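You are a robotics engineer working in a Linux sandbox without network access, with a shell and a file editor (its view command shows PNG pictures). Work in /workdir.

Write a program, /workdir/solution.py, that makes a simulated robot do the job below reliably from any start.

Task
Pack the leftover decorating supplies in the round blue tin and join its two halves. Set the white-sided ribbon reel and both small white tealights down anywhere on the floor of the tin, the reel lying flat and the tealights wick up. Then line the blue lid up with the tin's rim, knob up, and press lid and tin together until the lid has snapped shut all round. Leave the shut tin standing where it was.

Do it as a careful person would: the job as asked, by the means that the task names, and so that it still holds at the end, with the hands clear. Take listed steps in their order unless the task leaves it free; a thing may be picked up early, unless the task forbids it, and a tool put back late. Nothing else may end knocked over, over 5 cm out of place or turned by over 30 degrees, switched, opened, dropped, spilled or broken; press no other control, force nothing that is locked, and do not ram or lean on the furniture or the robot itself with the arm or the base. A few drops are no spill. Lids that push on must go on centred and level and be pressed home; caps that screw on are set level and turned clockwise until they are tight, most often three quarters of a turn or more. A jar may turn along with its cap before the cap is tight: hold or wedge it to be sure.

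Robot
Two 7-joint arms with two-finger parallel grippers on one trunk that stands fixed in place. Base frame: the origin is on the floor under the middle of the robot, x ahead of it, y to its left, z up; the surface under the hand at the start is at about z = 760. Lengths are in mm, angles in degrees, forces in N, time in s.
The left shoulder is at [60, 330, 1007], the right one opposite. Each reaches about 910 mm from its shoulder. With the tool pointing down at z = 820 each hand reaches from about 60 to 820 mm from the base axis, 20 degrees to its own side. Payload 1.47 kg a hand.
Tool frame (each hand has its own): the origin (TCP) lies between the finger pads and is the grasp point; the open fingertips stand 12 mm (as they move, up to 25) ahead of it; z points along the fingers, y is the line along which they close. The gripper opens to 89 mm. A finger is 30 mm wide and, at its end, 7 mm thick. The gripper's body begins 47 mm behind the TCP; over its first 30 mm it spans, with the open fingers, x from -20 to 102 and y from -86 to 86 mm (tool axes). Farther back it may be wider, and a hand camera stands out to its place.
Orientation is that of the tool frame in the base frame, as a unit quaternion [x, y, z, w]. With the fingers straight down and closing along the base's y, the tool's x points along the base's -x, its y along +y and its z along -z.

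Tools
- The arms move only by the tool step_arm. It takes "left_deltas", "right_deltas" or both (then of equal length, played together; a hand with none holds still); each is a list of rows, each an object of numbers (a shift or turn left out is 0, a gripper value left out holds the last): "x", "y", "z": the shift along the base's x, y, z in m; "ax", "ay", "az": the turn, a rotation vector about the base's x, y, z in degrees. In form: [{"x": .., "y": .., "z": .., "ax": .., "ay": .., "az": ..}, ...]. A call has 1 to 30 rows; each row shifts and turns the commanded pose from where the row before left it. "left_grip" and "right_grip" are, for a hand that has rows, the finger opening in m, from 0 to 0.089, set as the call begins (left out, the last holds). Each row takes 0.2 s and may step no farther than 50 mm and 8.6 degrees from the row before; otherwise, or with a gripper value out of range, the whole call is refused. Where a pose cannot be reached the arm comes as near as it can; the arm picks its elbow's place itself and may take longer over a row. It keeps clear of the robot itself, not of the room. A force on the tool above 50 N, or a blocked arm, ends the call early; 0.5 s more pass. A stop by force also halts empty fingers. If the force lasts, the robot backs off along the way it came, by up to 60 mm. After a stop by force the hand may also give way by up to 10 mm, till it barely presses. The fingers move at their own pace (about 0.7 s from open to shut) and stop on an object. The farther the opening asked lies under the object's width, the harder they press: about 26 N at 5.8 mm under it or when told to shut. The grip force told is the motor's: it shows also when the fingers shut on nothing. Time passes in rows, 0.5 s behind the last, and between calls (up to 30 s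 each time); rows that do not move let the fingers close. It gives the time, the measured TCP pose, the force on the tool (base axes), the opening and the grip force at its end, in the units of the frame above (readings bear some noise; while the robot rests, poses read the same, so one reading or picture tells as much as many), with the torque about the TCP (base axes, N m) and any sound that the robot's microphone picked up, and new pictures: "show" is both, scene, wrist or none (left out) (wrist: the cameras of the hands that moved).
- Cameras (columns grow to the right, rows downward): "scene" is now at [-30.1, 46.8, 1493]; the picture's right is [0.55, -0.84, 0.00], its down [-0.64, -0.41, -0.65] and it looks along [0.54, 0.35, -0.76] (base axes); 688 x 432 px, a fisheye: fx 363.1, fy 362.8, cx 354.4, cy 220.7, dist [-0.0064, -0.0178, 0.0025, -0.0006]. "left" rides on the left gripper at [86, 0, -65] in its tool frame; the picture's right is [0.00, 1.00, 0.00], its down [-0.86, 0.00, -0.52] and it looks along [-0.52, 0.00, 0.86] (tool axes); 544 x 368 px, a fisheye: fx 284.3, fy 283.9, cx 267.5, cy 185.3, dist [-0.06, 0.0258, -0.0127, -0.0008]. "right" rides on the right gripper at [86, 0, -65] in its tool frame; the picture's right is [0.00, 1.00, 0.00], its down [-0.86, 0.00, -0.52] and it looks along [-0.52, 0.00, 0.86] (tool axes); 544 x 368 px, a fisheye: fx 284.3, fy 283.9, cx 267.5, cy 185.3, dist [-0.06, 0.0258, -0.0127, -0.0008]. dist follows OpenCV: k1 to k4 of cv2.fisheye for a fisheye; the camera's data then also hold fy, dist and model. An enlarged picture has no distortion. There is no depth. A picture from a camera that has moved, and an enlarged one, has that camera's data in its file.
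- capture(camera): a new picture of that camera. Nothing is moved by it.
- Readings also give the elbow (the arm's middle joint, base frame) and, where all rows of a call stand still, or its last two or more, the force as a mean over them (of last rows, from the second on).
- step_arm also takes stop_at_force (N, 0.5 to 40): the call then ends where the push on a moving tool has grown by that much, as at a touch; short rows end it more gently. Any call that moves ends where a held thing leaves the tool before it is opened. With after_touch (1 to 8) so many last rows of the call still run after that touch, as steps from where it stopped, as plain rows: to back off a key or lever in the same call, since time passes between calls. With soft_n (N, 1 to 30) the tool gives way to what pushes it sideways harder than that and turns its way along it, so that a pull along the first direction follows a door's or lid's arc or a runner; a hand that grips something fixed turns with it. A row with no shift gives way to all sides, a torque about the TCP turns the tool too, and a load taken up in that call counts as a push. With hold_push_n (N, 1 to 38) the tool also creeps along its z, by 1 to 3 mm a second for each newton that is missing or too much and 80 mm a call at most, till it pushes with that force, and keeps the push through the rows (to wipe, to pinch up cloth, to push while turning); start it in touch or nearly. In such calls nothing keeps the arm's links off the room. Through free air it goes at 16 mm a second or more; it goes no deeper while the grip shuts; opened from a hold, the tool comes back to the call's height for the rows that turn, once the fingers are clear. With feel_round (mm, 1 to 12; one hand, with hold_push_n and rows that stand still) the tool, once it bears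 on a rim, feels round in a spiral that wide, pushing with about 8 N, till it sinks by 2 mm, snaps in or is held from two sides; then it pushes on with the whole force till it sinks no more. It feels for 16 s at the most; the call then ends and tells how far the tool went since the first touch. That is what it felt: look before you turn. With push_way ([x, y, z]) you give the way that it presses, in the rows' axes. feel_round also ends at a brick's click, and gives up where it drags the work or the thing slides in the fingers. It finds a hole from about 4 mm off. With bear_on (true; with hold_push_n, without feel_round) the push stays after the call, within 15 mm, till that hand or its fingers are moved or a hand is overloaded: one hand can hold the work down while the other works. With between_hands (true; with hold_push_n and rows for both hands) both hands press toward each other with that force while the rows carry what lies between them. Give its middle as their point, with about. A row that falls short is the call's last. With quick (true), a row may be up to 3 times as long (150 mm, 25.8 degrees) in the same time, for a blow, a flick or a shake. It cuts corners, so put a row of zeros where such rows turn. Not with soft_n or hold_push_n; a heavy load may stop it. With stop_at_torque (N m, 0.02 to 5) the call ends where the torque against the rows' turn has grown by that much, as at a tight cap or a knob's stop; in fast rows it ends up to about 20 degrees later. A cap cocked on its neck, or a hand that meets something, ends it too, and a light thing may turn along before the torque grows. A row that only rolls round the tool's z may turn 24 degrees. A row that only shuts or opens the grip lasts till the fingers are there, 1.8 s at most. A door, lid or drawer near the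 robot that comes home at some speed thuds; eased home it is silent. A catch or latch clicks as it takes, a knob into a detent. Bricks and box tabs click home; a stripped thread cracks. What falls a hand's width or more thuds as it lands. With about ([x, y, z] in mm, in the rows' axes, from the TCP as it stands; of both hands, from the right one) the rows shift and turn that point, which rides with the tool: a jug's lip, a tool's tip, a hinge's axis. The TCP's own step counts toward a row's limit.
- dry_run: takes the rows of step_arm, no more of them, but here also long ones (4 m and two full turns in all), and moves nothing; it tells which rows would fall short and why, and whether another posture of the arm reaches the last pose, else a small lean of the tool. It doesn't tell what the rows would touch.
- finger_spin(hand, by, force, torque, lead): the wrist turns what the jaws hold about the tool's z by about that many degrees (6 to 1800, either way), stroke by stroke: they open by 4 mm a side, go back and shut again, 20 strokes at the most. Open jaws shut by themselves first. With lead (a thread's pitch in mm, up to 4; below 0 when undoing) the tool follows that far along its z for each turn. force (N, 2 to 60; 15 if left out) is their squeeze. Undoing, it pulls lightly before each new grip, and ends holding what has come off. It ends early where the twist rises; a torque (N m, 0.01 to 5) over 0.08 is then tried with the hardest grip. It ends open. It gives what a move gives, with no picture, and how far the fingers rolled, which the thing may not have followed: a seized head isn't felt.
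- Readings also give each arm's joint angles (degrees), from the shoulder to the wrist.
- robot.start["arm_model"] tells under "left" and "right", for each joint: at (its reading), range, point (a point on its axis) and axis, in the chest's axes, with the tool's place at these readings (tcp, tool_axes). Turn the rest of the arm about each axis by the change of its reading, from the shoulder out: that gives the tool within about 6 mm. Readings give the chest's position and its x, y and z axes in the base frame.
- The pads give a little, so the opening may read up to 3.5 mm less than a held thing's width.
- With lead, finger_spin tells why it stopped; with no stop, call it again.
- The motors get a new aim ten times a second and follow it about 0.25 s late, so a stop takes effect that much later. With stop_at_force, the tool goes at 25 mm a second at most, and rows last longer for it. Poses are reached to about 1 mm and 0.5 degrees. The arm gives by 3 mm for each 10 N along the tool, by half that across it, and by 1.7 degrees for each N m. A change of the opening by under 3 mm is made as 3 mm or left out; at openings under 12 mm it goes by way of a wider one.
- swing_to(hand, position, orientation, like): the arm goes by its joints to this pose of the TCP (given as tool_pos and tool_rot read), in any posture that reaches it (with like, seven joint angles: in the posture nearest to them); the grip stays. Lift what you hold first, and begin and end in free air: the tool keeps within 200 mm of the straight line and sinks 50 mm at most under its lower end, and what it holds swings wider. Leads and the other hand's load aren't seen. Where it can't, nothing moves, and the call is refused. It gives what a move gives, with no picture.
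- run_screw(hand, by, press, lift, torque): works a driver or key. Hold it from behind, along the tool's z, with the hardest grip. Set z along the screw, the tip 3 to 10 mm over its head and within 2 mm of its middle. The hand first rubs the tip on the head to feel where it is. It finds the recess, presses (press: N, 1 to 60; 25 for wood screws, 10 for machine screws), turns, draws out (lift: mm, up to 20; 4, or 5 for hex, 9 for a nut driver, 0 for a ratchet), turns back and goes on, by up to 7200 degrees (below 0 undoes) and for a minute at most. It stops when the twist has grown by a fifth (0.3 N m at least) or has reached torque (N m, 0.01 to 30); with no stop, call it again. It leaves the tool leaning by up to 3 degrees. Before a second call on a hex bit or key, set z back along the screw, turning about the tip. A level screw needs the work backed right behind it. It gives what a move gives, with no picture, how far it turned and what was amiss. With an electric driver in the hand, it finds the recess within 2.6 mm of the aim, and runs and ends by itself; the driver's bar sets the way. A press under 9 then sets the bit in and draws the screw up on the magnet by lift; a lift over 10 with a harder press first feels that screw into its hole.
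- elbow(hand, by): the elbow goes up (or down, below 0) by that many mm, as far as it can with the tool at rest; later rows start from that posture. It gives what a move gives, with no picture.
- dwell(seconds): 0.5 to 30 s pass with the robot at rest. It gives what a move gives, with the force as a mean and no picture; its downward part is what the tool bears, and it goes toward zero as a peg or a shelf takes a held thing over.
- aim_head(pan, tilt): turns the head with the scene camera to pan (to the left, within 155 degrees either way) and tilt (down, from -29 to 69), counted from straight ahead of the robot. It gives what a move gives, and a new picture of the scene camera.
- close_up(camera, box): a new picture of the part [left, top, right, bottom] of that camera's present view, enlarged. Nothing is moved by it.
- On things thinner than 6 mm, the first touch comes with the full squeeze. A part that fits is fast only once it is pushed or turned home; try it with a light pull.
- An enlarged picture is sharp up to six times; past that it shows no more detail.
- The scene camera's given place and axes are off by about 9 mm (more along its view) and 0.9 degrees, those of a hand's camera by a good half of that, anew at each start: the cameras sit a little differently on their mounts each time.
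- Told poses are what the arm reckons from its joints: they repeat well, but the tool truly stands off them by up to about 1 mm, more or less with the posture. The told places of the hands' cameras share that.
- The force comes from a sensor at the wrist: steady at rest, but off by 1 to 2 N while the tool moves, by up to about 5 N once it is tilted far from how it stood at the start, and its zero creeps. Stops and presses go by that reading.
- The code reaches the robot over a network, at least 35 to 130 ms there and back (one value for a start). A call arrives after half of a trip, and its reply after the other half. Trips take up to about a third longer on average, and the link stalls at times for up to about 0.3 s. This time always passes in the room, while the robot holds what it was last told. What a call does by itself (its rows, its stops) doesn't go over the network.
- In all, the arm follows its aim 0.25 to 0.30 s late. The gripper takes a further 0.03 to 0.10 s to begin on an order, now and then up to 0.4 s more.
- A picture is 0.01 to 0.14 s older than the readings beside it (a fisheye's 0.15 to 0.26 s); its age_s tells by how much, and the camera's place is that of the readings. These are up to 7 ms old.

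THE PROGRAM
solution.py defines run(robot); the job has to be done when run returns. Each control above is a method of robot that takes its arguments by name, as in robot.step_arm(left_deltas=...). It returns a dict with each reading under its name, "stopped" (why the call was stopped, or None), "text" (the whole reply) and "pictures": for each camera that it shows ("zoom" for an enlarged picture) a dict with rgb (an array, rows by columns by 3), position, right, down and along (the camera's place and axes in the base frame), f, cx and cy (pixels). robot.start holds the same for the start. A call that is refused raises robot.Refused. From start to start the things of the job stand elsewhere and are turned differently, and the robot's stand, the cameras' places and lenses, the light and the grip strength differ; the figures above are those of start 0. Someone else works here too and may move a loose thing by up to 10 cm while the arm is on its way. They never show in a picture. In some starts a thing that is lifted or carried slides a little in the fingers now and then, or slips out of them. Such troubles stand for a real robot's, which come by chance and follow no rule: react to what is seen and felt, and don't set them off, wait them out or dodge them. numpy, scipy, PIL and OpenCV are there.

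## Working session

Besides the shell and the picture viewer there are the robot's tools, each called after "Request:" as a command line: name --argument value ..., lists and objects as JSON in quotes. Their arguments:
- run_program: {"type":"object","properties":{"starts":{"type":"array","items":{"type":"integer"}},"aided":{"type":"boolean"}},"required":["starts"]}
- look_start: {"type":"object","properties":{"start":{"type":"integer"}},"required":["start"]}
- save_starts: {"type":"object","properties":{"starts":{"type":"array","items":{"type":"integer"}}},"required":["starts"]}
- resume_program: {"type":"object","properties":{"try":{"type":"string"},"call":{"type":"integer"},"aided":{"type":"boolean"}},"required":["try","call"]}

Start 0 reads:
time: 0.0
left_tool_pos: [376.1, 269.8, 1091.1]
left_tool_rot: [0.0, 1.0, 0.001, 0.0]
left_ft_force: [0.0, 0.0, 0.0]
left_moment: [0.0, 0.0, 0.0]
left_grip_width: 88.7
left_grip_force: 0.1
left_joint angles: [33.1, -31.8, -16.1, 124.4, -8.4, 86.4, -160.1]
left_elbow: [-25.0, 403.1, 1283.0]
right_tool_pos: [446.6, -121.1, 1059.5]
right_tool_rot: [0.0, 1.0, 0.0, 0.0]
right_ft_force: [0.0, 0.0, 0.0]
right_moment: [0.0, 0.0, 0.0]
right_grip_width: 88.7
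right_grip_force: 0.0
right_joint angles: [43.0, -8.1, -13.6, 110.3, -1.9, 77.5, -150.0]
right_elbow: [75.1, -333.2, 1304.0]
chest position: [0.0, 0.0, 1006.9]
chest axes: [[1.0, 0.0, 0.0], [0.0, 1.0, 0.0], [0.0, 0.0, 1.0]]
head pan, tilt: [33.1, 49.5]
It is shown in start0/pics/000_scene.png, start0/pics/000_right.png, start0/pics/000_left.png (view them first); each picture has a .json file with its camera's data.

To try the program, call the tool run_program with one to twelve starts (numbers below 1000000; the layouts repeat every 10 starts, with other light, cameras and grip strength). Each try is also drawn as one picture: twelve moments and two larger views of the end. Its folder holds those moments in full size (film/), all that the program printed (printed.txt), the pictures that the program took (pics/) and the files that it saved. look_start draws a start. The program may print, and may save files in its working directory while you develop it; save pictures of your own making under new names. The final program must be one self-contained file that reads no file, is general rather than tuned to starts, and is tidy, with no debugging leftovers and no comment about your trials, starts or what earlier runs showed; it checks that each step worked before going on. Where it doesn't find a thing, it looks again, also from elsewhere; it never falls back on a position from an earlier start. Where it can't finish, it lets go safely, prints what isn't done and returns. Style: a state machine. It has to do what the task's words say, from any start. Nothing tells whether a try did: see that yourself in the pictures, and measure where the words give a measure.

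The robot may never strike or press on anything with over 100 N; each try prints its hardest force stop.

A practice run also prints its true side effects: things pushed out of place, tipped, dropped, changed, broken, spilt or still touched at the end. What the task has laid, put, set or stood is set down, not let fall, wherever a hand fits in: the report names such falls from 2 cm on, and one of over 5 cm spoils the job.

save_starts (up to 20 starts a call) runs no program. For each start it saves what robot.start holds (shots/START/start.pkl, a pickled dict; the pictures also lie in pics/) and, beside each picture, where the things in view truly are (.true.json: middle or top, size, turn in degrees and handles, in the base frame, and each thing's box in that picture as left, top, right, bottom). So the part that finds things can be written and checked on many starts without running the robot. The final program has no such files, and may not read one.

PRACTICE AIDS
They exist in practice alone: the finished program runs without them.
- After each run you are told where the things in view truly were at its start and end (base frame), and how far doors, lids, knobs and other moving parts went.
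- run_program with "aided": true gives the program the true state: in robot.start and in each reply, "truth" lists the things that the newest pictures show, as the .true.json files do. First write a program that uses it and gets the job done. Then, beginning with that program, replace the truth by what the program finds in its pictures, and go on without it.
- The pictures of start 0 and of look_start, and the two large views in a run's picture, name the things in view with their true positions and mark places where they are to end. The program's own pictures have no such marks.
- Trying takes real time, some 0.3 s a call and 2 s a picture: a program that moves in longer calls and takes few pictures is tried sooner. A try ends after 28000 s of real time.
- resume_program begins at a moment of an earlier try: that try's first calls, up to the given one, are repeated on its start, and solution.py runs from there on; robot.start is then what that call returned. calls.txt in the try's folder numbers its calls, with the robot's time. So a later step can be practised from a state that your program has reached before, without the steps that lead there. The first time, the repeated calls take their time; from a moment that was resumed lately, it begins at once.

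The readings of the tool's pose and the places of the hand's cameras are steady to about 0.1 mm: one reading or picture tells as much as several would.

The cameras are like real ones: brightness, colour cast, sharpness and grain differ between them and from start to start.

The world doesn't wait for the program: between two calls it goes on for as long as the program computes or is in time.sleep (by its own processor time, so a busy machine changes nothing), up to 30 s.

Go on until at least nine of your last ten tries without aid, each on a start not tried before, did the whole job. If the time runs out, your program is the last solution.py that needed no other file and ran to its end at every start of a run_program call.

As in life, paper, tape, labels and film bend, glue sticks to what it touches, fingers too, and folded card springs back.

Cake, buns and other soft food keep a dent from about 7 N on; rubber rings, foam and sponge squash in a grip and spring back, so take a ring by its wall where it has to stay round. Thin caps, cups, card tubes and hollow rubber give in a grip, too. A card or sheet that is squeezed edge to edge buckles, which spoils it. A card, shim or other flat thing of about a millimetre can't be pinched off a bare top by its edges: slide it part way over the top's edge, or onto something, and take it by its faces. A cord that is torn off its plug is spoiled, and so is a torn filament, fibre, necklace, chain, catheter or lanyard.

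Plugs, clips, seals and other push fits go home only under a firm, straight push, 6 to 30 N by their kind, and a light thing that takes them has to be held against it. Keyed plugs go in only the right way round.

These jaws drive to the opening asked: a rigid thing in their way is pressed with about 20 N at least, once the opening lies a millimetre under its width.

```bash
cd /workdir; ls -laR . | head -50; for f in start0/pics/*.json; do echo $f; cat $f; echo; done; python3 -c "import cv2, scipy, numpy; print(cv2.__version__, scipy.__version__, numpy.__version__)"; nproc; free -g; pip list 2>/dev/null
```

```text
.:
total 16
drwxr-xr-x  4 agent agent 4096 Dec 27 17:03 .
drwxr-xr-x 22 root  root  4096 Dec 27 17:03 ..
drwxr-xr-x  2 agent agent 4096 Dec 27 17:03 pics
drwxr-xr-x  3 agent agent 4096 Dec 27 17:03 start0

./pics:
total 8
drwxr-xr-x 2 agent agent 4096 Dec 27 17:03 .
drwxr-xr-x 4 agent agent 4096 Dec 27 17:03 ..

./start0:
total 12
drwxr-xr-x 3 agent agent 4096 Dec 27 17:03 .
drwxr-xr-x 4 agent agent 4096 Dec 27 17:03 ..
drwxr-xr-x 2 agent agent 4096 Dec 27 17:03 pics

./start0/pics:
total 968
drwxr-xr-x 2 agent agent   4096 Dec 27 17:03 .
drwxr-xr-x 3 agent agent   4096 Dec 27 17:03 ..
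-rw-r--r-- 1 agent agent    266 Jan  1  1970 000_left.json
-rw-r--r-- 1 agent agent 266348 Jan  1  1970 000_left.png
-rw-r--r-- 1 agent agent    270 Jan  1  1970 000_right.json
-rw-r--r-- 1 agent agent 286746 Jan  1  1970 000_right.png
-rw-r--r-- 1 agent agent    271 Jan  1  1970 000_scene.json
-rw-r--r-- 1 agent agent 406415 Jan  1  1970 000_scene.png
start0/pics/000_left.json
{"position": [290.1, 269.8, 1155.9], "right": [0.0018, 1.0, 0.0007], "down": [0.856, -0.0019, 0.517], "along": [0.517, -0.0004, -0.856], "f": 284.3, "cx": 267.5, "cy": 185.3, "fy": 283.9, "dist": [-0.06, 0.0258, -0.0127, -0.0008], "model": "fisheye", "age_s": 0.228}
start0/pics/000_right.json
{"position": [360.6, -122.2, 1123.8], "right": [0.002, 1.0, -0.0001], "down": [0.8559, -0.0016, 0.5172], "along": [0.5172, -0.001, -0.8559], "f": 284.3, "cx": 267.5, "cy": 185.3, "fy": 283.9, "dist": [-0.06, 0.0258, -0.0127, -0.0008], "model": "fisheye", "age_s": 0.198}
start0/pics/000_scene.json
{"position": [-30.1, 46.8, 1493.0], "right": [0.5457, -0.838, 0.0], "down": [-0.6372, -0.415, -0.6495], "along": [0.5442, 0.3544, -0.7604], "f": 363.1, "cx": 354.4, "cy": 220.7, "fy": 362.8, "dist": [-0.0064, -0.0178, 0.0025, -0.0006], "model": "fisheye", "age_s": 0.199}
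4.12.0 1.16.1 2.3.5
2
               total        used        free      shared  buff/cache   available
Mem:               3           0           3           0           0           3
Swap:              0           0           0
```

View /workdir/start0/pics/000_scene.png

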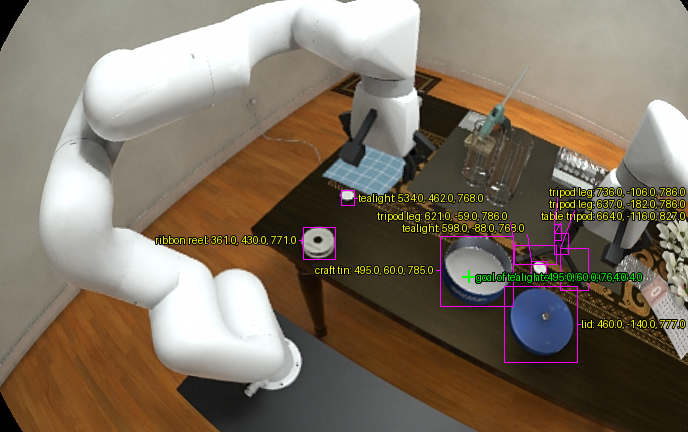

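View /workdir/start0/pics/000_right.png

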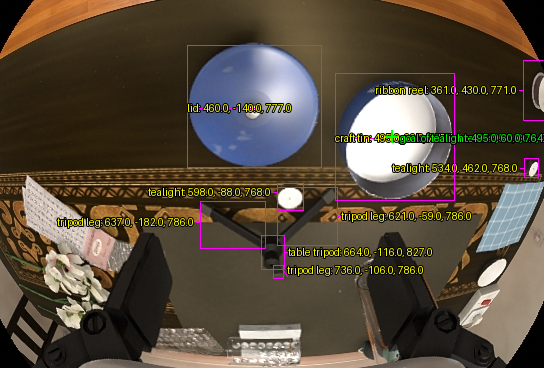

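View /workdir/start0/pics/000_left.png

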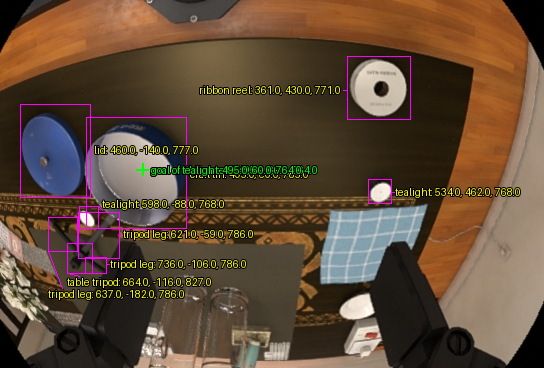

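Request:
save_starts --starts '[0,1,2,3,4,5,6,7,8,9,10,11,12,13,14,15,16,17,18,19]'

```text
shots/0: start.pkl, pics/000_scene.true.json, pics/000_right.true.json, pics/000_left.true.json
shots/1: start.pkl, pics/000_scene.true.json, pics/000_right.true.json, pics/000_left.true.json
shots/2: start.pkl, pics/000_scene.true.json, pics/000_right.true.json, pics/000_left.true.json
shots/3: start.pkl, pics/000_scene.true.json, pics/000_right.true.json, pics/000_left.true.json
shots/4: start.pkl, pics/000_scene.true.json, pics/000_right.true.json, pics/000_left.true.json
shots/5: start.pkl, pics/000_scene.true.json, pics/000_right.true.json, pics/000_left.true.json
shots/6: start.pkl, pics/000_scene.true.json, pics/000_right.true.json, pics/000_left.true.json
shots/7: start.pkl, pics/000_scene.true.json, pics/000_right.true.json, pics/000_left.true.json
shots/8: start.pkl, pics/000_scene.true.json, pics/000_right.true.json, pics/000_left.true.json
shots/9: start.pkl, pics/000_scene.true.json, pics/000_right.true.json, pics/000_left.true.json
shots/10: start.pkl, pics/000_scene.true.json, pics/000_right.true.json, pics/000_left.true.json
shots/11: start.pkl, pics/000_scene.true.json, pics/000_right.true.json, pics/000_left.true.json
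shots/12: start.pkl, pics/000_scene.true.json, pics/000_right.true.json, pics/000_left.true.json
shots/13: start.pkl, pics/000_scene.true.json, pics/000_right.true.json, pics/000_left.true.json
shots/14: start.pkl, pics/000_scene.true.json, pics/000_right.true.json, pics/000_left.true.json
shots/15: start.pkl, pics/000_scene.true.json, pics/000_right.true.json, pics/000_left.true.json
shots/16: start.pkl, pics/000_scene.true.json, pics/000_right.true.json, pics/000_left.true.json
shots/17: start.pkl, pics/000_scene.true.json, pics/000_right.true.json, pics/000_left.true.json
shots/18: start.pkl, pics/000_scene.true.json, pics/000_right.true.json, pics/000_left.true.json
shots/19: start.pkl, pics/000_scene.true.json, pics/000_right.true.json, pics/000_left.true.json
```

```bash
cd /workdir; ls -R shots/0; cat shots/0/pics/000_scene.true.json; echo; python3 -c "
import pickle,numpy as np
d=pickle.load(open('shots/0/start.pkl','rb'))
for k,v in d.items():
    if k=='pictures':
        for c,p in v.items():
            print(c,{a:(b if a!='rgb' else b.shape) for a,b in p.items()})
    else: print(k,':',v)
"
```

```text
shots/0:
pics
start.pkl

shots/0/pics:
000_left.json
000_left.png
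000_left.true.json
000_right.json
000_right.png
000_right.true.json
000_scene.json
000_scene.png
000_scene.true.json
{"time_s": 0.0, "things": [{"name": "ribbon reel", "centre": [361.0, 430.0, 771.0], "size": [80.0, 80.0, 22.0], "yaw": 94.0, "tilt": 0, "foot_top_z": [760.0, 782.0], "box": [303, 227, 335, 259]}, {"name": "craft tin", "top": [495.0, 60.0, 764.0], "size": [120.0, 120.0], "yaw": -82.0}, {"name": "tealight", "centre": [534.0, 462.0, 768.0], "size": [38.0, 38.0, 17.0], "yaw": -170.0, "tilt": 0, "foot_top_z": [760.0, 777.0], "box": [341, 190, 354, 205]}, {"name": "tealight", "centre": [598.0, -88.0, 768.0], "size": [38.0, 38.0, 17.0], "yaw": -87.0, "tilt": 0, "foot_top_z": [760.0, 777.0], "box": [531, 261, 546, 278]}, {"name": "craft tin", "centre": [495.0, 60.0, 785.0], "size": [166.0, 166.0, 50.0], "yaw": -82.0, "tilt": 0, "foot_top_z": [760.0, 810.0], "box": [440, 236, 513, 306]}, {"name": "lid", "centre": [460.0, -140.0, 777.0], "size": [172.0, 172.0, 34.0], "yaw": -90.0, "tilt": 0, "foot_top_z": [760.0, 794.0], "handles": [[460.0, -140.0, 789.0]], "box": [504, 286, 577, 362]}, {"name": "table tripod", "centre": [664.0, -116.0, 827.0], "size": [34.0, 34.0, 58.0], "yaw": 8.0, "tilt": 0, "foot_top_z": [798.0, 856.0], "box": [554, 233, 568, 254]}, {"name": "tripod leg", "centre": [621.0, -59.0, 786.0], "moves": "turns", "axis": [-0.79, -0.61, 0.0], "pivot": [657.0, -106.0, 810.0], "now": -0.0, "shut_open": [0.0, 62.0], "box": [514, 245, 556, 264]}, {"name": "tripod leg", "centre": [637.0, -182.0, 786.0], "moves": "turns", "axis": [0.92, -0.38, 0.0], "pivot": [660.0, -127.0, 810.0], "now": -0.0, "shut_open": [0.0, 62.0], "box": [560, 248, 588, 290]}, {"name": "tripod leg", "centre": [736.0, -106.0, 786.0], "moves": "turns", "axis": [-0.13, 0.99, 0.0], "pivot":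 [676.0, -114.0, 810.0], "now": -0.0, "shut_open": [0.0, 62.0], "box": [554, 224, 561, 240]}]}
stopped : None
text : time: 0.0
left_tool_pos: [376.1, 269.8, 1091.1]
left_tool_rot: [0.0, 1.0, 0.001, 0.0]
left_ft_force: [0.0, 0.0, 0.0]
left_moment: [0.0, 0.0, 0.0]
left_grip_width: 88.7
left_grip_force: 0.1
left_joint angles: [33.1, -31.8, -16.1, 124.4, -8.4, 86.4, -160.1]
left_elbow: [-25.0, 403.1, 1283.0]
right_tool_pos: [446.6, -121.1, 1059.5]
right_tool_rot: [0.0, 1.0, 0.0, 0.0]
right_ft_force: [0.0, 0.0, 0.0]
right_moment: [0.0, 0.0, 0.0]
right_grip_width: 88.7
right_grip_force: 0.0
right_joint angles: [43.0, -8.1, -13.6, 110.3, -1.9, 77.5, -150.0]
right_elbow: [75.1, -333.2, 1304.0]
chest position: [0.0, 0.0, 1006.9]
chest axes: [[1.0, 0.0, 0.0], [0.0, 1.0, 0.0], [0.0, 0.0, 1.0]]
head pan, tilt: [33.1, 49.5]
time : 0.0
left_tool_pos : [376.1, 269.8, 1091.1]
left_tool_rot : [0.0, 1.0, 0.001, 0.0]
left_ft_force : [0.0, 0.0, 0.0]
left_moment : [0.0, 0.0, 0.0]
left_grip_width : 88.7
left_grip_force : 0.1
left_joint angles : [33.1, -31.8, -16.1, 124.4, -8.4, 86.4, -160.1]
left_elbow : [-25.0, 403.1, 1283.0]
right_tool_pos : [446.6, -121.1, 1059.5]
right_tool_rot : [0.0, 1.0, 0.0, 0.0]
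right_ft_force : [0.0, 0.0, 0.0]
right_moment : [0.0, 0.0, 0.0]
right_grip_width : 88.7
right_grip_force : 0.0
right_joint angles : [43.0, -8.1, -13.6, 110.3, -1.9, 77.5, -150.0]
right_elbow : [75.1, -333.2, 1304.0]
chest position : [0.0, 0.0, 1006.9]
chest axes : [[1.0, 0.0, 0.0], [0.0, 1.0, 0.0], [0.0, 0.0, 1.0]]
head pan, tilt : [33.1, 49.5]
scene {'position': array([ -30.1,   46.8, 1493. ]), 'right': array([ 0.5457, -0.838 ,  0.    ]), 'down': array([-0.6372, -0.415 , -0.6495]), 'along': array([ 0.5442,  0.3544, -0.7604]), 'f': 363.1, 'cx': 354.4, 'cy': 220.7, 'fy': 362.8, 'dist': array([-0.0064, -0.0178,  0.0025, -0.0006]), 'model': 'fisheye', 'age_s': 0.199, 'rgb': (432, 688, 3)}
right {'position': array([ 360.6, -122.2, 1123.8]), 'right': array([ 2.e-03,  1.e+00, -1.e-04]), 'down': array([ 0.8559, -0.0016,  0.5172]), 'along': array([ 0.5172, -0.001 , -0.8559]), 'f': 284.3, 'cx': 267.5, 'cy': 185.3, 'fy': 283.9, 'dist': array([-0.06  ,  0.0258, -0.0127, -0.0008]), 'model': 'fisheye', 'age_s': 0.198, 'rgb': (368, 544, 3)}
left {'position': array([ 290.1,  269.8, 1155.9]), 'right': array([1.8e-03, 1.0e+00, 7.0e-04]), 'down': array([ 0.856 , -0.0019,  0.517 ]), 'along': array([ 5.17e-01, -4.00e-04, -8.56e-01]), 'f': 284.3, 'cx': 267.5, 'cy': 185.3, 'fy': 283.9, 'dist': array([-0.06  ,  0.0258, -0.0127, -0.0008]), 'model': 'fisheye', 'age_s': 0.228, 'rgb': (368, 544, 3)}
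arm_model : {'left': {'at': [33.14, -31.75, -16.06, 124.35, -8.45, 86.42, -160.08], 'range': [[-175.0, 175.0], [-116.0, 118.0], [-175.0, 175.0], [-3.0, 181.0], [-175.0, 175.0], [-95.0, 178.0], [-175.0, 175.0]], 'point': [[60.0, 330.0, 0.0], [60.0, 330.0, 0.0], [-69.1, 414.3, 249.2], [-25.2, 403.0, 275.7], [304.5, 295.6, 330.9], [304.5, 295.6, 330.9], [376.0, 269.8, 233.9]], 'axis': [[0.0, 0.0, -1.0], [0.5467, 0.8373, 0.0], [0.4406, -0.2877, -0.8503], [0.3283, 0.9333, -0.1456], [-0.9384, 0.3399, 0.0624], [0.3406, 0.9402, 0.0011], [-0.0005, -0.001, 1.0]], 'slides': [False, False, False, False, False, False, False], 'tcp': [376.1, 269.9, 84.1], 'tool_axes': [[-1.0, -0.0002, -0.0005], [-0.0002, 1.0, 0.001], [0.0005, 0.001, -1.0]]}, 'right': {'at': [43.03, -8.06, -13.56, 110.27, -1.94, 77.54, -149.99], 'range': [[-175.0, 175.0], [-116.0, 118.0], [-175.0, 175.0], [-3.0, 181.0], [-175.0, 175.0], [-95.0, 178.0], [-175.0, 175.0]], 'point': [[60.0, -330.0, 0.0], [60.0, -330.0, 0.0], [30.0, -358.0, 290.1], [75.3, -332.5, 297.3], [380.7, -159.1, 299.2], [380.7, -159.1, 299.2], [446.5, -121.1, 202.2]], 'axis': [[0.0, 0.0, 1.0], [-0.6824, 0.7309, 0.0], [-0.1025, -0.0957, 0.9901], [-0.4937, 0.869, 0.0329], [0.8456, 0.4885, -0.2152], [-0.5003, 0.8659, -0.0001], [0.0006, 0.0002, -1.0]], 'slides': [False, False, False, False, False, False, False], 'tcp': [446.6, -121.1, 52.4], 'tool_axes': [[-1.0, -0.0002, -0.0006], [-0.0002, 1.0, 0.0002], [0.0006, 0.0002, -1.0]]}}
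```

```bash
cd /workdir; cat > summ.py <<'E'
import json,pickle,sys
for s in map(int,sys.argv[1:]):
    d=pickle.load(open(f'shots/{s}/start.pkl','rb'))
    print('==',s,d['left_tool_pos'],d['left_tool_rot'],d['right_tool_pos'],d['right_tool_rot'],d['head pan, tilt'],d['chest position'],d['pictures']['scene']['position'])
    seen={}
    for c in ['scene','left','right']:
        for t in json.load(open(f'shots/{s}/pics/000_{c}.true.json'))['things']:
            key=(t['name'],tuple(t.get('centre',t.get('top'))))
            seen.setdefault(key,[t,''])[1]+=c[0]
    for k,(t,c) in sorted(seen.items()):
        if 'top' in t: continue
        print('   ',c,k,t.get('size'),t.get('yaw'),t.get('tilt'),t.get('foot_top_z'),t.get('handles',''))
E
python3 summ.py $(seq 0 19)
```

```text
== 0 [376.1, 269.8, 1091.1] [0.0, 1.0, 0.001, 0.0] [446.6, -121.1, 1059.5] [0.0, 1.0, 0.0, 0.0] [33.1, 49.5] [0.0, 0.0, 1006.9] [ -30.1   46.8 1493. ]
    slr ('craft tin', (495.0, 60.0, 785.0)) [166.0, 166.0, 50.0] -82.0 0 [760.0, 810.0] 
    slr ('lid', (460.0, -140.0, 777.0)) [172.0, 172.0, 34.0] -90.0 0 [760.0, 794.0] [[460.0, -140.0, 789.0]]
    slr ('ribbon reel', (361.0, 430.0, 771.0)) [80.0, 80.0, 22.0] 94.0 0 [760.0, 782.0] 
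    slr ('table tripod', (664.0, -116.0, 827.0)) [34.0, 34.0, 58.0] 8.0 0 [798.0, 856.0] 
    slr ('tealight', (534.0, 462.0, 768.0)) [38.0, 38.0, 17.0] -170.0 0 [760.0, 777.0] 
    slr ('tealight', (598.0, -88.0, 768.0)) [38.0, 38.0, 17.0] -87.0 0 [760.0, 777.0] 
    slr ('tripod leg', (621.0, -59.0, 786.0)) None None None None 
    slr ('tripod leg', (637.0, -182.0, 786.0)) None None None None 
    slr ('tripod leg', (736.0, -106.0, 786.0)) None None None None 
== 1 [465.2, 374.7, 1052.4] [0.0, 1.0, 0.0, 0.0] [447.0, -120.0, 1021.7] [0.0, 1.0, 0.0, 0.0] [-3.2, 54.3] [0.0, 0.1, 1006.9] [ -21.9   -4.5 1486. ]
    slr ('craft tin', (456.0, 97.0, 785.0)) [166.0, 166.0, 50.0] 1.0 0 [760.0, 810.0] 
    slr ('lid', (460.0, -140.0, 777.0)) [172.0, 172.0, 34.0] -90.0 0 [760.0, 794.0] [[460.0, -140.0, 789.0]]
    slr ('polishing cloth', (678.0, 483.0, 761.0)) None None None None 
    slr ('ribbon reel', (332.0, 281.0, 771.0)) [80.0, 80.0, 22.0] -90.0 0 [760.0, 782.0] 
    slr ('table tripod', (664.0, -116.0, 827.0)) [34.0, 34.0, 58.0] 8.0 0 [798.0, 856.0] 
    slr ('tall vase', (794.0, 97.0, 873.0)) [84.0, 84.0, 225.0] -90.0 0 [761.0, 986.0] 
    slr ('tealight', (516.0, 331.0, 768.0)) [38.0, 38.0, 17.0] -102.0 0 [760.0, 777.0] 
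    slr ('tealight', (585.0, -82.0, 768.0)) [38.0, 38.0, 17.0] 106.0 0 [760.0, 777.0] 
    slr ('tripod leg', (621.0, -59.0, 786.0)) None None None None 
    slr ('tripod leg', (637.0, -182.0, 786.0)) None None None None 
    slr ('tripod leg', (736.0, -106.0, 786.0)) None None None None 
== 2 [404.0, 225.9, 1082.1] [-0.001, 1.0, 0.001, 0.0] [381.5, -88.3, 1056.9] [0.0, 1.0, 0.0, 0.0] [20.9, 68.8] [0.1, -0.1, 1007.0] [ -45.5   21.7 1468.3]
    slr ('craft tin', (494.0, 95.0, 785.0)) [166.0, 166.0, 50.0] -111.0 0 [760.0, 810.0] 
    slr ('lid', (510.0, -140.0, 777.0)) [172.0, 172.0, 34.0] -90.0 0 [760.0, 794.0] [[510.0, -140.0, 789.0]]
    slr ('ribbon reel', (539.0, 423.0, 771.0)) [80.0, 80.0, 22.0] -90.0 0 [760.0, 782.0] 
    slr ('table tripod', (714.0, -116.0, 827.0)) [34.0, 34.0, 58.0] 8.0 0 [798.0, 856.0] 
    slr ('tealight', (456.0, 243.0, 768.0)) [38.0, 38.0, 17.0] 81.0 0 [760.0, 777.0] 
    slr ('tealight', (649.0, -117.0, 768.0)) [38.0, 38.0, 17.0] -101.0 0 [760.0, 777.0] 
    slr ('tripod leg', (671.0, -59.0, 786.0)) None None None None 
    slr ('tripod leg', (687.0, -182.0, 786.0)) None None None None 
== 3 [365.0, 140.4, 1093.5] [0.001, 1.0, 0.0, 0.0] [420.0, -194.9, 1086.7] [0.001, 1.0, 0.0, 0.001] [17.1, 49.1] [-0.0, 0.1, 1007.1] [ -19.6   25.3 1493.7]
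    slr ('craft tin', (540.0, -20.0, 785.0)) [166.0, 166.0, 50.0] -90.0 0 [760.0, 810.0] 
    slr ('lid', (510.0, -240.0, 777.0)) [172.0, 172.0, 34.0] -90.0 0 [760.0, 794.0] [[510.0, -240.0, 789.0]]
    slr ('ribbon reel', (402.0, 129.0, 771.0)) [80.0, 80.0, 22.0] 175.0 0 [760.0, 782.0] 
    slr ('table tripod', (714.0, -216.0, 827.0)) [34.0, 34.0, 58.0] 8.0 0 [798.0, 856.0] 
    slr ('tealight', (601.0, 122.0, 768.0)) [38.0, 38.0, 17.0] -94.0 0 [760.0, 777.0] 
    slr ('tealight', (682.0, -61.0, 768.0)) [38.0, 38.0, 17.0] -7.0 0 [760.0, 777.0] 
    slr ('tripod leg', (671.0, -159.0, 786.0)) None None None None 
    slr ('tripod leg', (687.0, -282.0, 786.0)) None None None None 
== 4 [388.3, 252.9, 1084.2] [0.0, 1.0, 0.0, 0.0] [558.4, -224.9, 993.5] [0.0, 1.0, 0.0, 0.0] [32.9, 39.4] [0.1, -0.0, 1007.1] [ -21.9   51.8 1509.1]
    slr ('craft tin', (563.0, 24.0, 785.0)) [166.0, 166.0, 50.0] 63.0 0 [760.0, 810.0] 
    slr ('lid', (560.0, -190.0, 777.0)) [172.0, 172.0, 34.0] -90.0 0 [760.0, 794.0] [[560.0, -190.0, 789.0]]
    slr ('ribbon reel', (441.0, 322.0, 771.0)) [80.0, 80.0, 22.0] 176.0 0 [760.0, 782.0] 
    slr ('table tripod', (764.0, -166.0, 827.0)) [34.0, 34.0, 58.0] 8.0 0 [798.0, 856.0] 
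    slr ('tealight', (600.0, 249.0, 768.0)) [38.0, 38.0, 17.0] 177.0 0 [760.0, 777.0] 
    slr ('tealight', (728.0, 36.0, 768.0)) [38.0, 38.0, 17.0] -86.0 0 [760.0, 777.0] 
    slr ('tripod leg', (721.0, -109.0, 786.0)) None None None None 
    slr ('tripod leg', (737.0, -232.0, 786.0)) None None None None 
    slr ('tripod leg', (836.0, -156.0, 786.0)) None None None None 
== 5 [429.2, 173.4, 1035.5] [0.0, 1.0, 0.0, 0.0] [442.0, -138.3, 1046.9] [0.0, 1.0, 0.0, 0.0] [-14.2, 43.6] [-0.1, 0.0, 1007.1] [ -13.2  -22.4 1502.2]
    slr ('craft tin', (449.0, -17.0, 785.0)) [166.0, 166.0, 50.0] 37.0 0 [760.0, 810.0] 
    slr ('lid', (510.0, -240.0, 777.0)) [172.0, 172.0, 34.0] -90.0 0 [760.0, 794.0] [[510.0, -240.0, 789.0]]
    slr ('ribbon reel', (496.0, 182.0, 771.0)) [80.0, 80.0, 22.0] 92.0 0 [760.0, 782.0] 
    slr ('table tripod', (714.0, -216.0, 827.0)) [34.0, 34.0, 58.0] 8.0 0 [798.0, 856.0] 
    slr ('tealight', (372.0, 259.0, 768.0)) [38.0, 38.0, 17.0] 13.0 0 [760.0, 777.0] 
    slr ('tealight', (636.0, 69.0, 768.0)) [38.0, 38.0, 17.0] -10.0 0 [760.0, 777.0] 
    slr ('tripod leg', (671.0, -159.0, 786.0)) None None None None 
    slr ('tripod leg', (687.0, -282.0, 786.0)) None None None None 
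    slr ('tripod leg', (786.0, -206.0, 786.0)) None None None None 
== 6 [417.7, 198.7, 1073.7] [0.001, 1.0, 0.001, -0.001] [414.7, -205.7, 1092.0] [0.0, 1.0, 0.0, 0.0] [6.1, 43.9] [0.0, 0.1, 1007.0] [ -11.1    9.8 1501.6]
    slr ('craft tin', (462.0, -18.0, 785.0)) [166.0, 166.0, 50.0] 36.0 0 [760.0, 810.0] 
    slr ('lid', (510.0, -240.0, 777.0)) [172.0, 172.0, 34.0] -90.0 0 [760.0, 794.0] [[510.0, -240.0, 789.0]]
    slr ('ribbon reel', (466.0, 245.0, 771.0)) [80.0, 80.0, 22.0] -90.0 0 [760.0, 782.0] 
    slr ('table tripod', (714.0, -216.0, 827.0)) [34.0, 34.0, 58.0] 8.0 0 [798.0, 856.0] 
    slr ('tealight', (571.0, 232.0, 768.0)) [38.0, 38.0, 17.0] -15.0 0 [760.0, 777.0] 
    slr ('tealight', (645.0, -249.0, 768.0)) [38.0, 38.0, 17.0] -164.0 0 [760.0, 777.0] 
    slr ('tripod leg', (671.0, -159.0, 786.0)) None None None None 
    slr ('tripod leg', (687.0, -282.0, 786.0)) None None None None 
== 7 [398.3, 235.8, 1037.4] [0.0, 1.0, 0.0, 0.0] [379.1, -97.5, 1078.3] [0.0, 1.0, 0.0, 0.0] [-7.4, 56.1] [0.3, -0.0, 1006.8] [ -24.6  -10.1 1483.6]
    slr ('craft tin', (508.0, 22.0, 785.0)) [166.0, 166.0, 50.0] 2.0 0 [760.0, 810.0] 
    slr ('lid', (510.0, -190.0, 777.0)) [172.0, 172.0, 34.0] -90.0 0 [760.0, 794.0] [[510.0, -190.0, 789.0]]
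    slr ('ribbon reel', (485.0, 347.0, 771.0)) [80.0, 80.0, 22.0] -173.0 0 [760.0, 782.0] 
    slr ('table tripod', (714.0, -166.0, 827.0)) [34.0, 34.0, 58.0] 8.0 0 [798.0, 856.0] 
    slr ('tealight', (599.0, 220.0, 768.0)) [38.0, 38.0, 17.0] -88.0 0 [760.0, 777.0] 
    slr ('tealight', (670.0, -50.0, 768.0)) [38.0, 38.0, 17.0] -90.0 0 [760.0, 777.0] 
    slr ('tripod leg', (671.0, -109.0, 786.0)) None None None None 
    slr ('tripod leg', (687.0, -232.0, 786.0)) None None None None 
== 8 [432.8, 165.7, 1066.2] [-0.001, 1.0, -0.002, 0.0] [370.1, -128.4, 1086.1] [0.001, 1.0, 0.0, 0.0] [-7.0, 35.2] [0.1, 0.1, 1007.1] [  -4.3  -11.9 1516.1]
    slr ('craft tin', (486.0, 11.0, 785.0)) [166.0, 166.0, 50.0] -89.0 0 [760.0, 810.0] 
    slr ('lid', (560.0, -240.0, 777.0)) [172.0, 172.0, 34.0] -90.0 0 [760.0, 794.0] [[560.0, -240.0, 789.0]]
    slr ('ribbon reel', (500.0, 359.0, 771.0)) [80.0, 80.0, 22.0] -87.0 0 [760.0, 782.0] 
    slr ('tealight', (546.0, 259.0, 768.0)) [38.0, 38.0, 17.0] 81.0 0 [760.0, 777.0] 
    slr ('tealight', (700.0, -269.0, 768.0)) [38.0, 38.0, 17.0] -91.0 0 [760.0, 777.0] 
== 9 [419.5, 194.4, 1012.3] [-0.001, 1.0, -0.001, -0.001] [430.8, -170.2, 1058.8] [0.001, 1.0, 0.0, 0.001] [-3.1, 68.8] [-0.0, -0.1, 1007.2] [ -41.5   -3.2 1468.3]
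    slr ('craft tin', (412.0, -18.0, 785.0)) [166.0, 166.0, 50.0] 106.0 0 [760.0, 810.0] 
    slr ('lid', (460.0, -240.0, 777.0)) [172.0, 172.0, 34.0] -90.0 0 [760.0, 794.0] [[460.0, -240.0, 789.0]]
    slr ('polishing cloth', (678.0, 383.0, 761.0)) None None None None 
    slr ('ribbon reel', (359.0, 168.0, 771.0)) [80.0, 80.0, 22.0] 91.0 0 [760.0, 782.0] 
    slr ('table tripod', (664.0, -216.0, 827.0)) [34.0, 34.0, 58.0] 8.0 0 [798.0, 856.0] 
    slr ('tealight', (475.0, 298.0, 768.0)) [38.0, 38.0, 17.0] 169.0 0 [760.0, 777.0] 
    slr ('tealight', (599.0, 79.0, 768.0)) [38.0, 38.0, 17.0] 12.0 0 [760.0, 777.0] 
    slr ('tripod leg', (621.0, -159.0, 786.0)) None None None None 
    slr ('tripod leg', (637.0, -282.0, 786.0)) None None None None 
    slr ('tripod leg', (736.0, -206.0, 786.0)) None None None None 
== 10 [424.8, 255.5, 1015.9] [0.0, 1.0, 0.0, -0.001] [377.2, -104.9, 1072.1] [0.0, 1.0, 0.0, 0.0] [29.7, 56.1] [-0.0, 0.1, 1007.1] [ -34.1   38.8 1483.7]
    slr ('craft tin', (495.0, 60.0, 785.0)) [166.0, 166.0, 50.0] -82.0 0 [760.0, 810.0] 
    slr ('lid', (460.0, -140.0, 777.0)) [172.0, 172.0, 34.0] -90.0 0 [760.0, 794.0] [[460.0, -140.0, 789.0]]
    slr ('medium vase', (829.0, 188.0, 856.0)) [84.0, 84.0, 190.0] -90.0 0 [761.0, 951.0] 
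    slr ('polishing cloth', (678.0, 483.0, 761.0)) None None None None 
    slr ('ribbon reel', (361.0, 430.0, 771.0)) [80.0, 80.0, 22.0] 94.0 0 [760.0, 782.0] 
    slr ('table tripod', (664.0, -116.0, 827.0)) [34.0, 34.0, 58.0] 8.0 0 [798.0, 856.0] 
    slr ('tall vase', (794.0, 97.0, 873.0)) [84.0, 84.0, 225.0] -90.0 0 [761.0, 986.0] 
    slr ('tealight', (534.0, 462.0, 768.0)) [38.0, 38.0, 17.0] -170.0 0 [760.0, 777.0] 
    slr ('tealight', (598.0, -88.0, 768.0)) [38.0, 38.0, 17.0] -87.0 0 [760.0, 777.0] 
    slr ('tripod leg', (621.0, -59.0, 786.0)) None None None None 
    slr ('tripod leg', (637.0, -182.0, 786.0)) None None None None 
== 11 [378.1, 266.8, 1061.4] [0.0, 1.0, 0.0, 0.0] [386.4, -65.5, 1095.9] [0.001, 1.0, 0.0, 0.0] [-6.5, 48.4] [0.1, -0.0, 1007.1] [ -15.6   -9.8 1494.7]
    slr ('craft tin', (456.0, 97.0, 785.0)) [166.0, 166.0, 50.0] 1.0 0 [760.0, 810.0] 
    slr ('lid', (460.0, -140.0, 777.0)) [172.0, 172.0, 34.0] -90.0 0 [760.0, 794.0] [[460.0, -140.0, 789.0]]
    slr ('ribbon reel', (332.0, 281.0, 771.0)) [80.0, 80.0, 22.0] -90.0 0 [760.0, 782.0] 
    slr ('table tripod', (664.0, -116.0, 827.0)) [34.0, 34.0, 58.0] 8.0 0 [798.0, 856.0] 
    slr ('tealight', (516.0, 331.0, 768.0)) [38.0, 38.0, 17.0] -102.0 0 [760.0, 777.0] 
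    slr ('tealight', (585.0, -82.0, 768.0)) [38.0, 38.0, 17.0] 106.0 0 [760.0, 777.0] 
    slr ('tripod leg', (621.0, -59.0, 786.0)) None None None None 
    slr ('tripod leg', (637.0, -182.0, 786.0)) None None None None 
== 12 [443.9, 316.5, 990.4] [-0.001, 1.0, 0.0, 0.0] [454.0, -91.4, 1026.9] [0.0, 1.0, 0.0, 0.0] [21.6, 38.7] [0.1, -0.1, 1007.0] [ -10.7   36.2 1508.4]
    slr ('craft tin', (494.0, 95.0, 785.0)) [166.0, 166.0, 50.0] -111.0 0 [760.0, 810.0] 
    slr ('lid', (510.0, -140.0, 777.0)) [172.0, 172.0, 34.0] -90.0 0 [760.0, 794.0] [[510.0, -140.0, 789.0]]
    slr ('polishing cloth', (728.0, 483.0, 761.0)) None None None None 
    slr ('ribbon reel', (539.0, 423.0, 771.0)) [80.0, 80.0, 22.0] -90.0 0 [760.0, 782.0] 
    slr ('table tripod', (714.0, -116.0, 827.0)) [34.0, 34.0, 58.0] 8.0 0 [798.0, 856.0] 
    slr ('tealight', (456.0, 243.0, 768.0)) [38.0, 38.0, 17.0] 81.0 0 [760.0, 777.0] 
    slr ('tealight', (649.0, -117.0, 768.0)) [38.0, 38.0, 17.0] -101.0 0 [760.0, 777.0] 
    slr ('tripod leg', (671.0, -59.0, 786.0)) None None None None 
    slr ('tripod leg', (687.0, -182.0, 786.0)) None None None None 
    slr ('tripod leg', (786.0, -106.0, 786.0)) None None None None 
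== 13 [443.3, 134.5, 988.8] [-0.002, 1.0, -0.002, 0.0] [422.7, -188.4, 1051.3] [0.0, 1.0, -0.001, 0.001] [27.8, 40.0] [-0.1, 0.1, 1007.2] [ -18.    44.2 1508.2]
    slr ('craft tin', (540.0, -20.0, 785.0)) [166.0, 166.0, 50.0] -90.0 0 [760.0, 810.0] 
    slr ('lid', (510.0, -240.0, 777.0)) [172.0, 172.0, 34.0] -90.0 0 [760.0, 794.0] [[510.0, -240.0, 789.0]]
    slr ('polishing cloth', (728.0, 383.0, 761.0)) None None None None 
    slr ('ribbon reel', (402.0, 129.0, 771.0)) [80.0, 80.0, 22.0] 175.0 0 [760.0, 782.0] 
    slr ('table tripod', (714.0, -216.0, 827.0)) [34.0, 34.0, 58.0] 8.0 0 [798.0, 856.0] 
    slr ('tall vase', (844.0, -3.0, 873.0)) [84.0, 84.0, 225.0] -90.0 0 [761.0, 986.0] 
    slr ('tealight', (601.0, 122.0, 768.0)) [38.0, 38.0, 17.0] -94.0 0 [760.0, 777.0] 
    slr ('tealight', (682.0, -61.0, 768.0)) [38.0, 38.0, 17.0] -7.0 0 [760.0, 777.0] 
    slr ('tripod leg', (671.0, -159.0, 786.0)) None None None None 
    slr ('tripod leg', (687.0, -282.0, 786.0)) None None None None 
== 14 [559.3, 317.5, 1016.9] [0.0, 1.0, 0.0, 0.001] [445.2, -125.7, 1022.0] [0.0, 1.0, 0.0, 0.0] [8.1, 38.4] [0.1, -0.1, 1007.0] [  -6.9   13.6 1510.7]
    slr ('craft tin', (563.0, 24.0, 785.0)) [166.0, 166.0, 50.0] 63.0 0 [760.0, 810.0] 
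    slr ('lid', (560.0, -190.0, 777.0)) [172.0, 172.0, 34.0] -90.0 0 [760.0, 794.0] [[560.0, -190.0, 789.0]]
    slr ('polishing cloth', (778.0, 433.0, 761.0)) None None None None 
    slr ('ribbon reel', (441.0, 322.0, 771.0)) [80.0, 80.0, 22.0] 176.0 0 [760.0, 782.0] 
    slr ('table tripod', (764.0, -166.0, 827.0)) [34.0, 34.0, 58.0] 8.0 0 [798.0, 856.0] 
    slr ('tealight', (600.0, 249.0, 768.0)) [38.0, 38.0, 17.0] 177.0 0 [760.0, 777.0] 
    slr ('tealight', (728.0, 36.0, 768.0)) [38.0, 38.0, 17.0] -86.0 0 [760.0, 777.0] 
    slr ('tripod leg', (721.0, -109.0, 786.0)) None None None None 
    slr ('tripod leg', (737.0, -232.0, 786.0)) None None None None 
== 15 [544.7, 203.3, 986.7] [0.0, 1.0, 0.001, 0.001] [449.1, -112.4, 1022.2] [0.0, 1.0, 0.0, 0.0] [5.9, 63.2] [-0.0, -0.1, 1007.0] [ -33.7    7.2 1474.6]
    slr ('craft tin', (449.0, -17.0, 785.0)) [166.0, 166.0, 50.0] 37.0 0 [760.0, 810.0] 
    slr ('lid', (510.0, -240.0, 777.0)) [172.0, 172.0, 34.0] -90.0 0 [760.0, 794.0] [[510.0, -240.0, 789.0]]
    slr ('medium vase', (879.0, 88.0, 856.0)) [84.0, 84.0, 190.0] -90.0 0 [761.0, 951.0] 
    slr ('polishing cloth', (728.0, 383.0, 761.0)) None None None None 
    slr ('ribbon reel', (496.0, 182.0, 771.0)) [80.0, 80.0, 22.0] 92.0 0 [760.0, 782.0] 
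    slr ('table tripod', (714.0, -216.0, 827.0)) [34.0, 34.0, 58.0] 8.0 0 [798.0, 856.0] 
    slr ('tall vase', (844.0, -3.0, 873.0)) [84.0, 84.0, 225.0] -90.0 0 [761.0, 986.0] 
    slr ('tealight', (372.0, 259.0, 768.0)) [38.0, 38.0, 17.0] 13.0 0 [760.0, 777.0] 
    slr ('tealight', (636.0, 69.0, 768.0)) [38.0, 38.0, 17.0] -10.0 0 [760.0, 777.0] 
    slr ('tripod leg', (671.0, -159.0, 786.0)) None None None None 
    slr ('tripod leg', (687.0, -282.0, 786.0)) None None None None 
    slr ('tripod leg', (786.0, -206.0, 786.0)) None None None None 
== 16 [428.0, 176.1, 1056.3] [0.001, 1.0, 0.0, 0.0] [435.6, -155.0, 1010.0] [-0.001, 1.0, 0.0, 0.0] [-16.3, 40.5] [-0.2, -0.0, 1007.2] [ -11.4  -26.4 1507.2]
    slr ('craft tin', (462.0, -18.0, 785.0)) [166.0, 166.0, 50.0] 36.0 0 [760.0, 810.0] 
    slr ('lid', (510.0, -240.0, 777.0)) [172.0, 172.0, 34.0] -90.0 0 [760.0, 794.0] [[510.0, -240.0, 789.0]]
    slr ('ribbon reel', (466.0, 245.0, 771.0)) [80.0, 80.0, 22.0] -90.0 0 [760.0, 782.0] 
    slr ('table tripod', (714.0, -216.0, 827.0)) [34.0, 34.0, 58.0] 8.0 0 [798.0, 856.0] 
    slr ('tealight', (571.0, 232.0, 768.0)) [38.0, 38.0, 17.0] -15.0 0 [760.0, 777.0] 
    slr ('tealight', (645.0, -249.0, 768.0)) [38.0, 38.0, 17.0] -164.0 0 [760.0, 777.0] 
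    slr ('tripod leg', (671.0, -159.0, 786.0)) None None None None 
    slr ('tripod leg', (687.0, -282.0, 786.0)) None None None None 
    slr ('tripod leg', (786.0, -206.0, 786.0)) None None None None 
== 17 [401.6, 230.3, 1073.5] [0.0, 1.0, -0.001, 0.001] [372.0, -121.9, 1087.5] [0.0, 1.0, 0.0, 0.0] [19.8, 59.2] [0.1, 0.2, 1007.1] [ -32.2   25.1 1479.6]
    slr ('craft tin', (508.0, 22.0, 785.0)) [166.0, 166.0, 50.0] 2.0 0 [760.0, 810.0] 
    slr ('lid', (510.0, -190.0, 777.0)) [172.0, 172.0, 34.0] -90.0 0 [760.0, 794.0] [[510.0, -190.0, 789.0]]
    slr ('ribbon reel', (485.0, 347.0, 771.0)) [80.0, 80.0, 22.0] -173.0 0 [760.0, 782.0] 
    slr ('table tripod', (714.0, -166.0, 827.0)) [34.0, 34.0, 58.0] 8.0 0 [798.0, 856.0] 
    slr ('tealight', (599.0, 220.0, 768.0)) [38.0, 38.0, 17.0] -88.0 0 [760.0, 777.0] 
    slr ('tealight', (670.0, -50.0, 768.0)) [38.0, 38.0, 17.0] -90.0 0 [760.0, 777.0] 
    slr ('tripod leg', (671.0, -109.0, 786.0)) None None None None 
    slr ('tripod leg', (687.0, -232.0, 786.0)) None None None None 
== 18 [419.9, 194.7, 1051.9] [0.0, 1.0, 0.0, 0.0] [428.5, -174.9, 1017.8] [0.001, 1.0, 0.0, 0.0] [31.6, 56.4] [-0.1, -0.0, 1007.0] [ -35.8   40.6 1483.2]
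    slr ('craft tin', (486.0, 11.0, 785.0)) [166.0, 166.0, 50.0] -89.0 0 [760.0, 810.0] 
    slr ('lid', (560.0, -240.0, 777.0)) [172.0, 172.0, 34.0] -90.0 0 [760.0, 794.0] [[560.0, -240.0, 789.0]]
    slr ('ribbon reel', (500.0, 359.0, 771.0)) [80.0, 80.0, 22.0] -87.0 0 [760.0, 782.0] 
    slr ('table tripod', (764.0, -216.0, 827.0)) [34.0, 34.0, 58.0] 8.0 0 [798.0, 856.0] 
    slr ('tealight', (546.0, 259.0, 768.0)) [38.0, 38.0, 17.0] 81.0 0 [760.0, 777.0] 
    slr ('tealight', (700.0, -269.0, 768.0)) [38.0, 38.0, 17.0] -91.0 0 [760.0, 777.0] 
    slr ('tripod leg', (721.0, -159.0, 786.0)) None None None None 
    slr ('tripod leg', (737.0, -282.0, 786.0)) None None None None 
== 19 [422.4, 189.2, 1033.9] [0.0, 1.0, 0.0, 0.0] [430.9, -168.5, 1034.1] [0.0, 1.0, 0.0, 0.0] [20.7, 40.1] [0.0, 0.0, 1007.1] [ -13.4   33.5 1508. ]
    slr ('craft tin', (412.0, -18.0, 785.0)) [166.0, 166.0, 50.0] 106.0 0 [760.0, 810.0] 
    slr ('lid', (460.0, -240.0, 777.0)) [172.0, 172.0, 34.0] -90.0 0 [760.0, 794.0] [[460.0, -240.0, 789.0]]
    slr ('polishing cloth', (678.0, 383.0, 761.0)) None None None None 
    slr ('ribbon reel', (359.0, 168.0, 771.0)) [80.0, 80.0, 22.0] 91.0 0 [760.0, 782.0] 
    slr ('table tripod', (664.0, -216.0, 827.0)) [34.0, 34.0, 58.0] 8.0 0 [798.0, 856.0] 
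    slr ('tall vase', (794.0, -3.0, 873.0)) [84.0, 84.0, 225.0] -90.0 0 [761.0, 986.0] 
    slr ('tealight', (475.0, 298.0, 768.0)) [38.0, 38.0, 17.0] 169.0 0 [760.0, 777.0] 
    slr ('tealight', (599.0, 79.0, 768.0)) [38.0, 38.0, 17.0] 12.0 0 [760.0, 777.0] 
    slr ('tripod leg', (621.0, -159.0, 786.0)) None None None None 
    slr ('tripod leg', (637.0, -282.0, 786.0)) None None None None 
    slr ('tripod leg', (736.0, -206.0, 786.0)) None None None None 
```

```bash
cd /workdir; mkdir -p v; cat > mont.py <<'E'
import sys,cv2,numpy as np
def mont(files,cols,out,scale=1):
    ims=[cv2.imread(f) if isinstance(f,str) else f for f in files]
    h=max(i.shape[0] for i in ims); w=max(i.shape[1] for i in ims)
    rows=(len(ims)+cols-1)//cols
    M=np.zeros((rows*h,cols*w,3),np.uint8)
    for k,i in enumerate(ims):
        M[k//cols*h:k//cols*h+i.shape[0],k%cols*w:k%cols*w+i.shape[1]]=i
    if scale!=1: M=cv2.resize(M,None,fx=scale,fy=scale,interpolation=cv2.INTER_AREA if scale<1 else cv2.INTER_CUBIC)
    cv2.imwrite(out,M)
if __name__=='__main__':
    mont(sys.argv[4:],int(sys.argv[2]),sys.argv[1],float(sys.argv[3]))
E
python3 mont.py v/a.png 3 1 $(for s in 1 2 3; do for c in scene left right; do echo shots/$s/pics/000_$c.png; done; done)
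python3 mont.py v/b.png 3 1 $(for s in 4 5 6; do for c in scene left right; do echo shots/$s/pics/000_$c.png; done; done)
python3 mont.py v/c.png 3 1 $(for s in 7 8 9; do for c in scene left right; do echo shots/$s/pics/000_$c.png; done; done)
```

```text
(no output)
```

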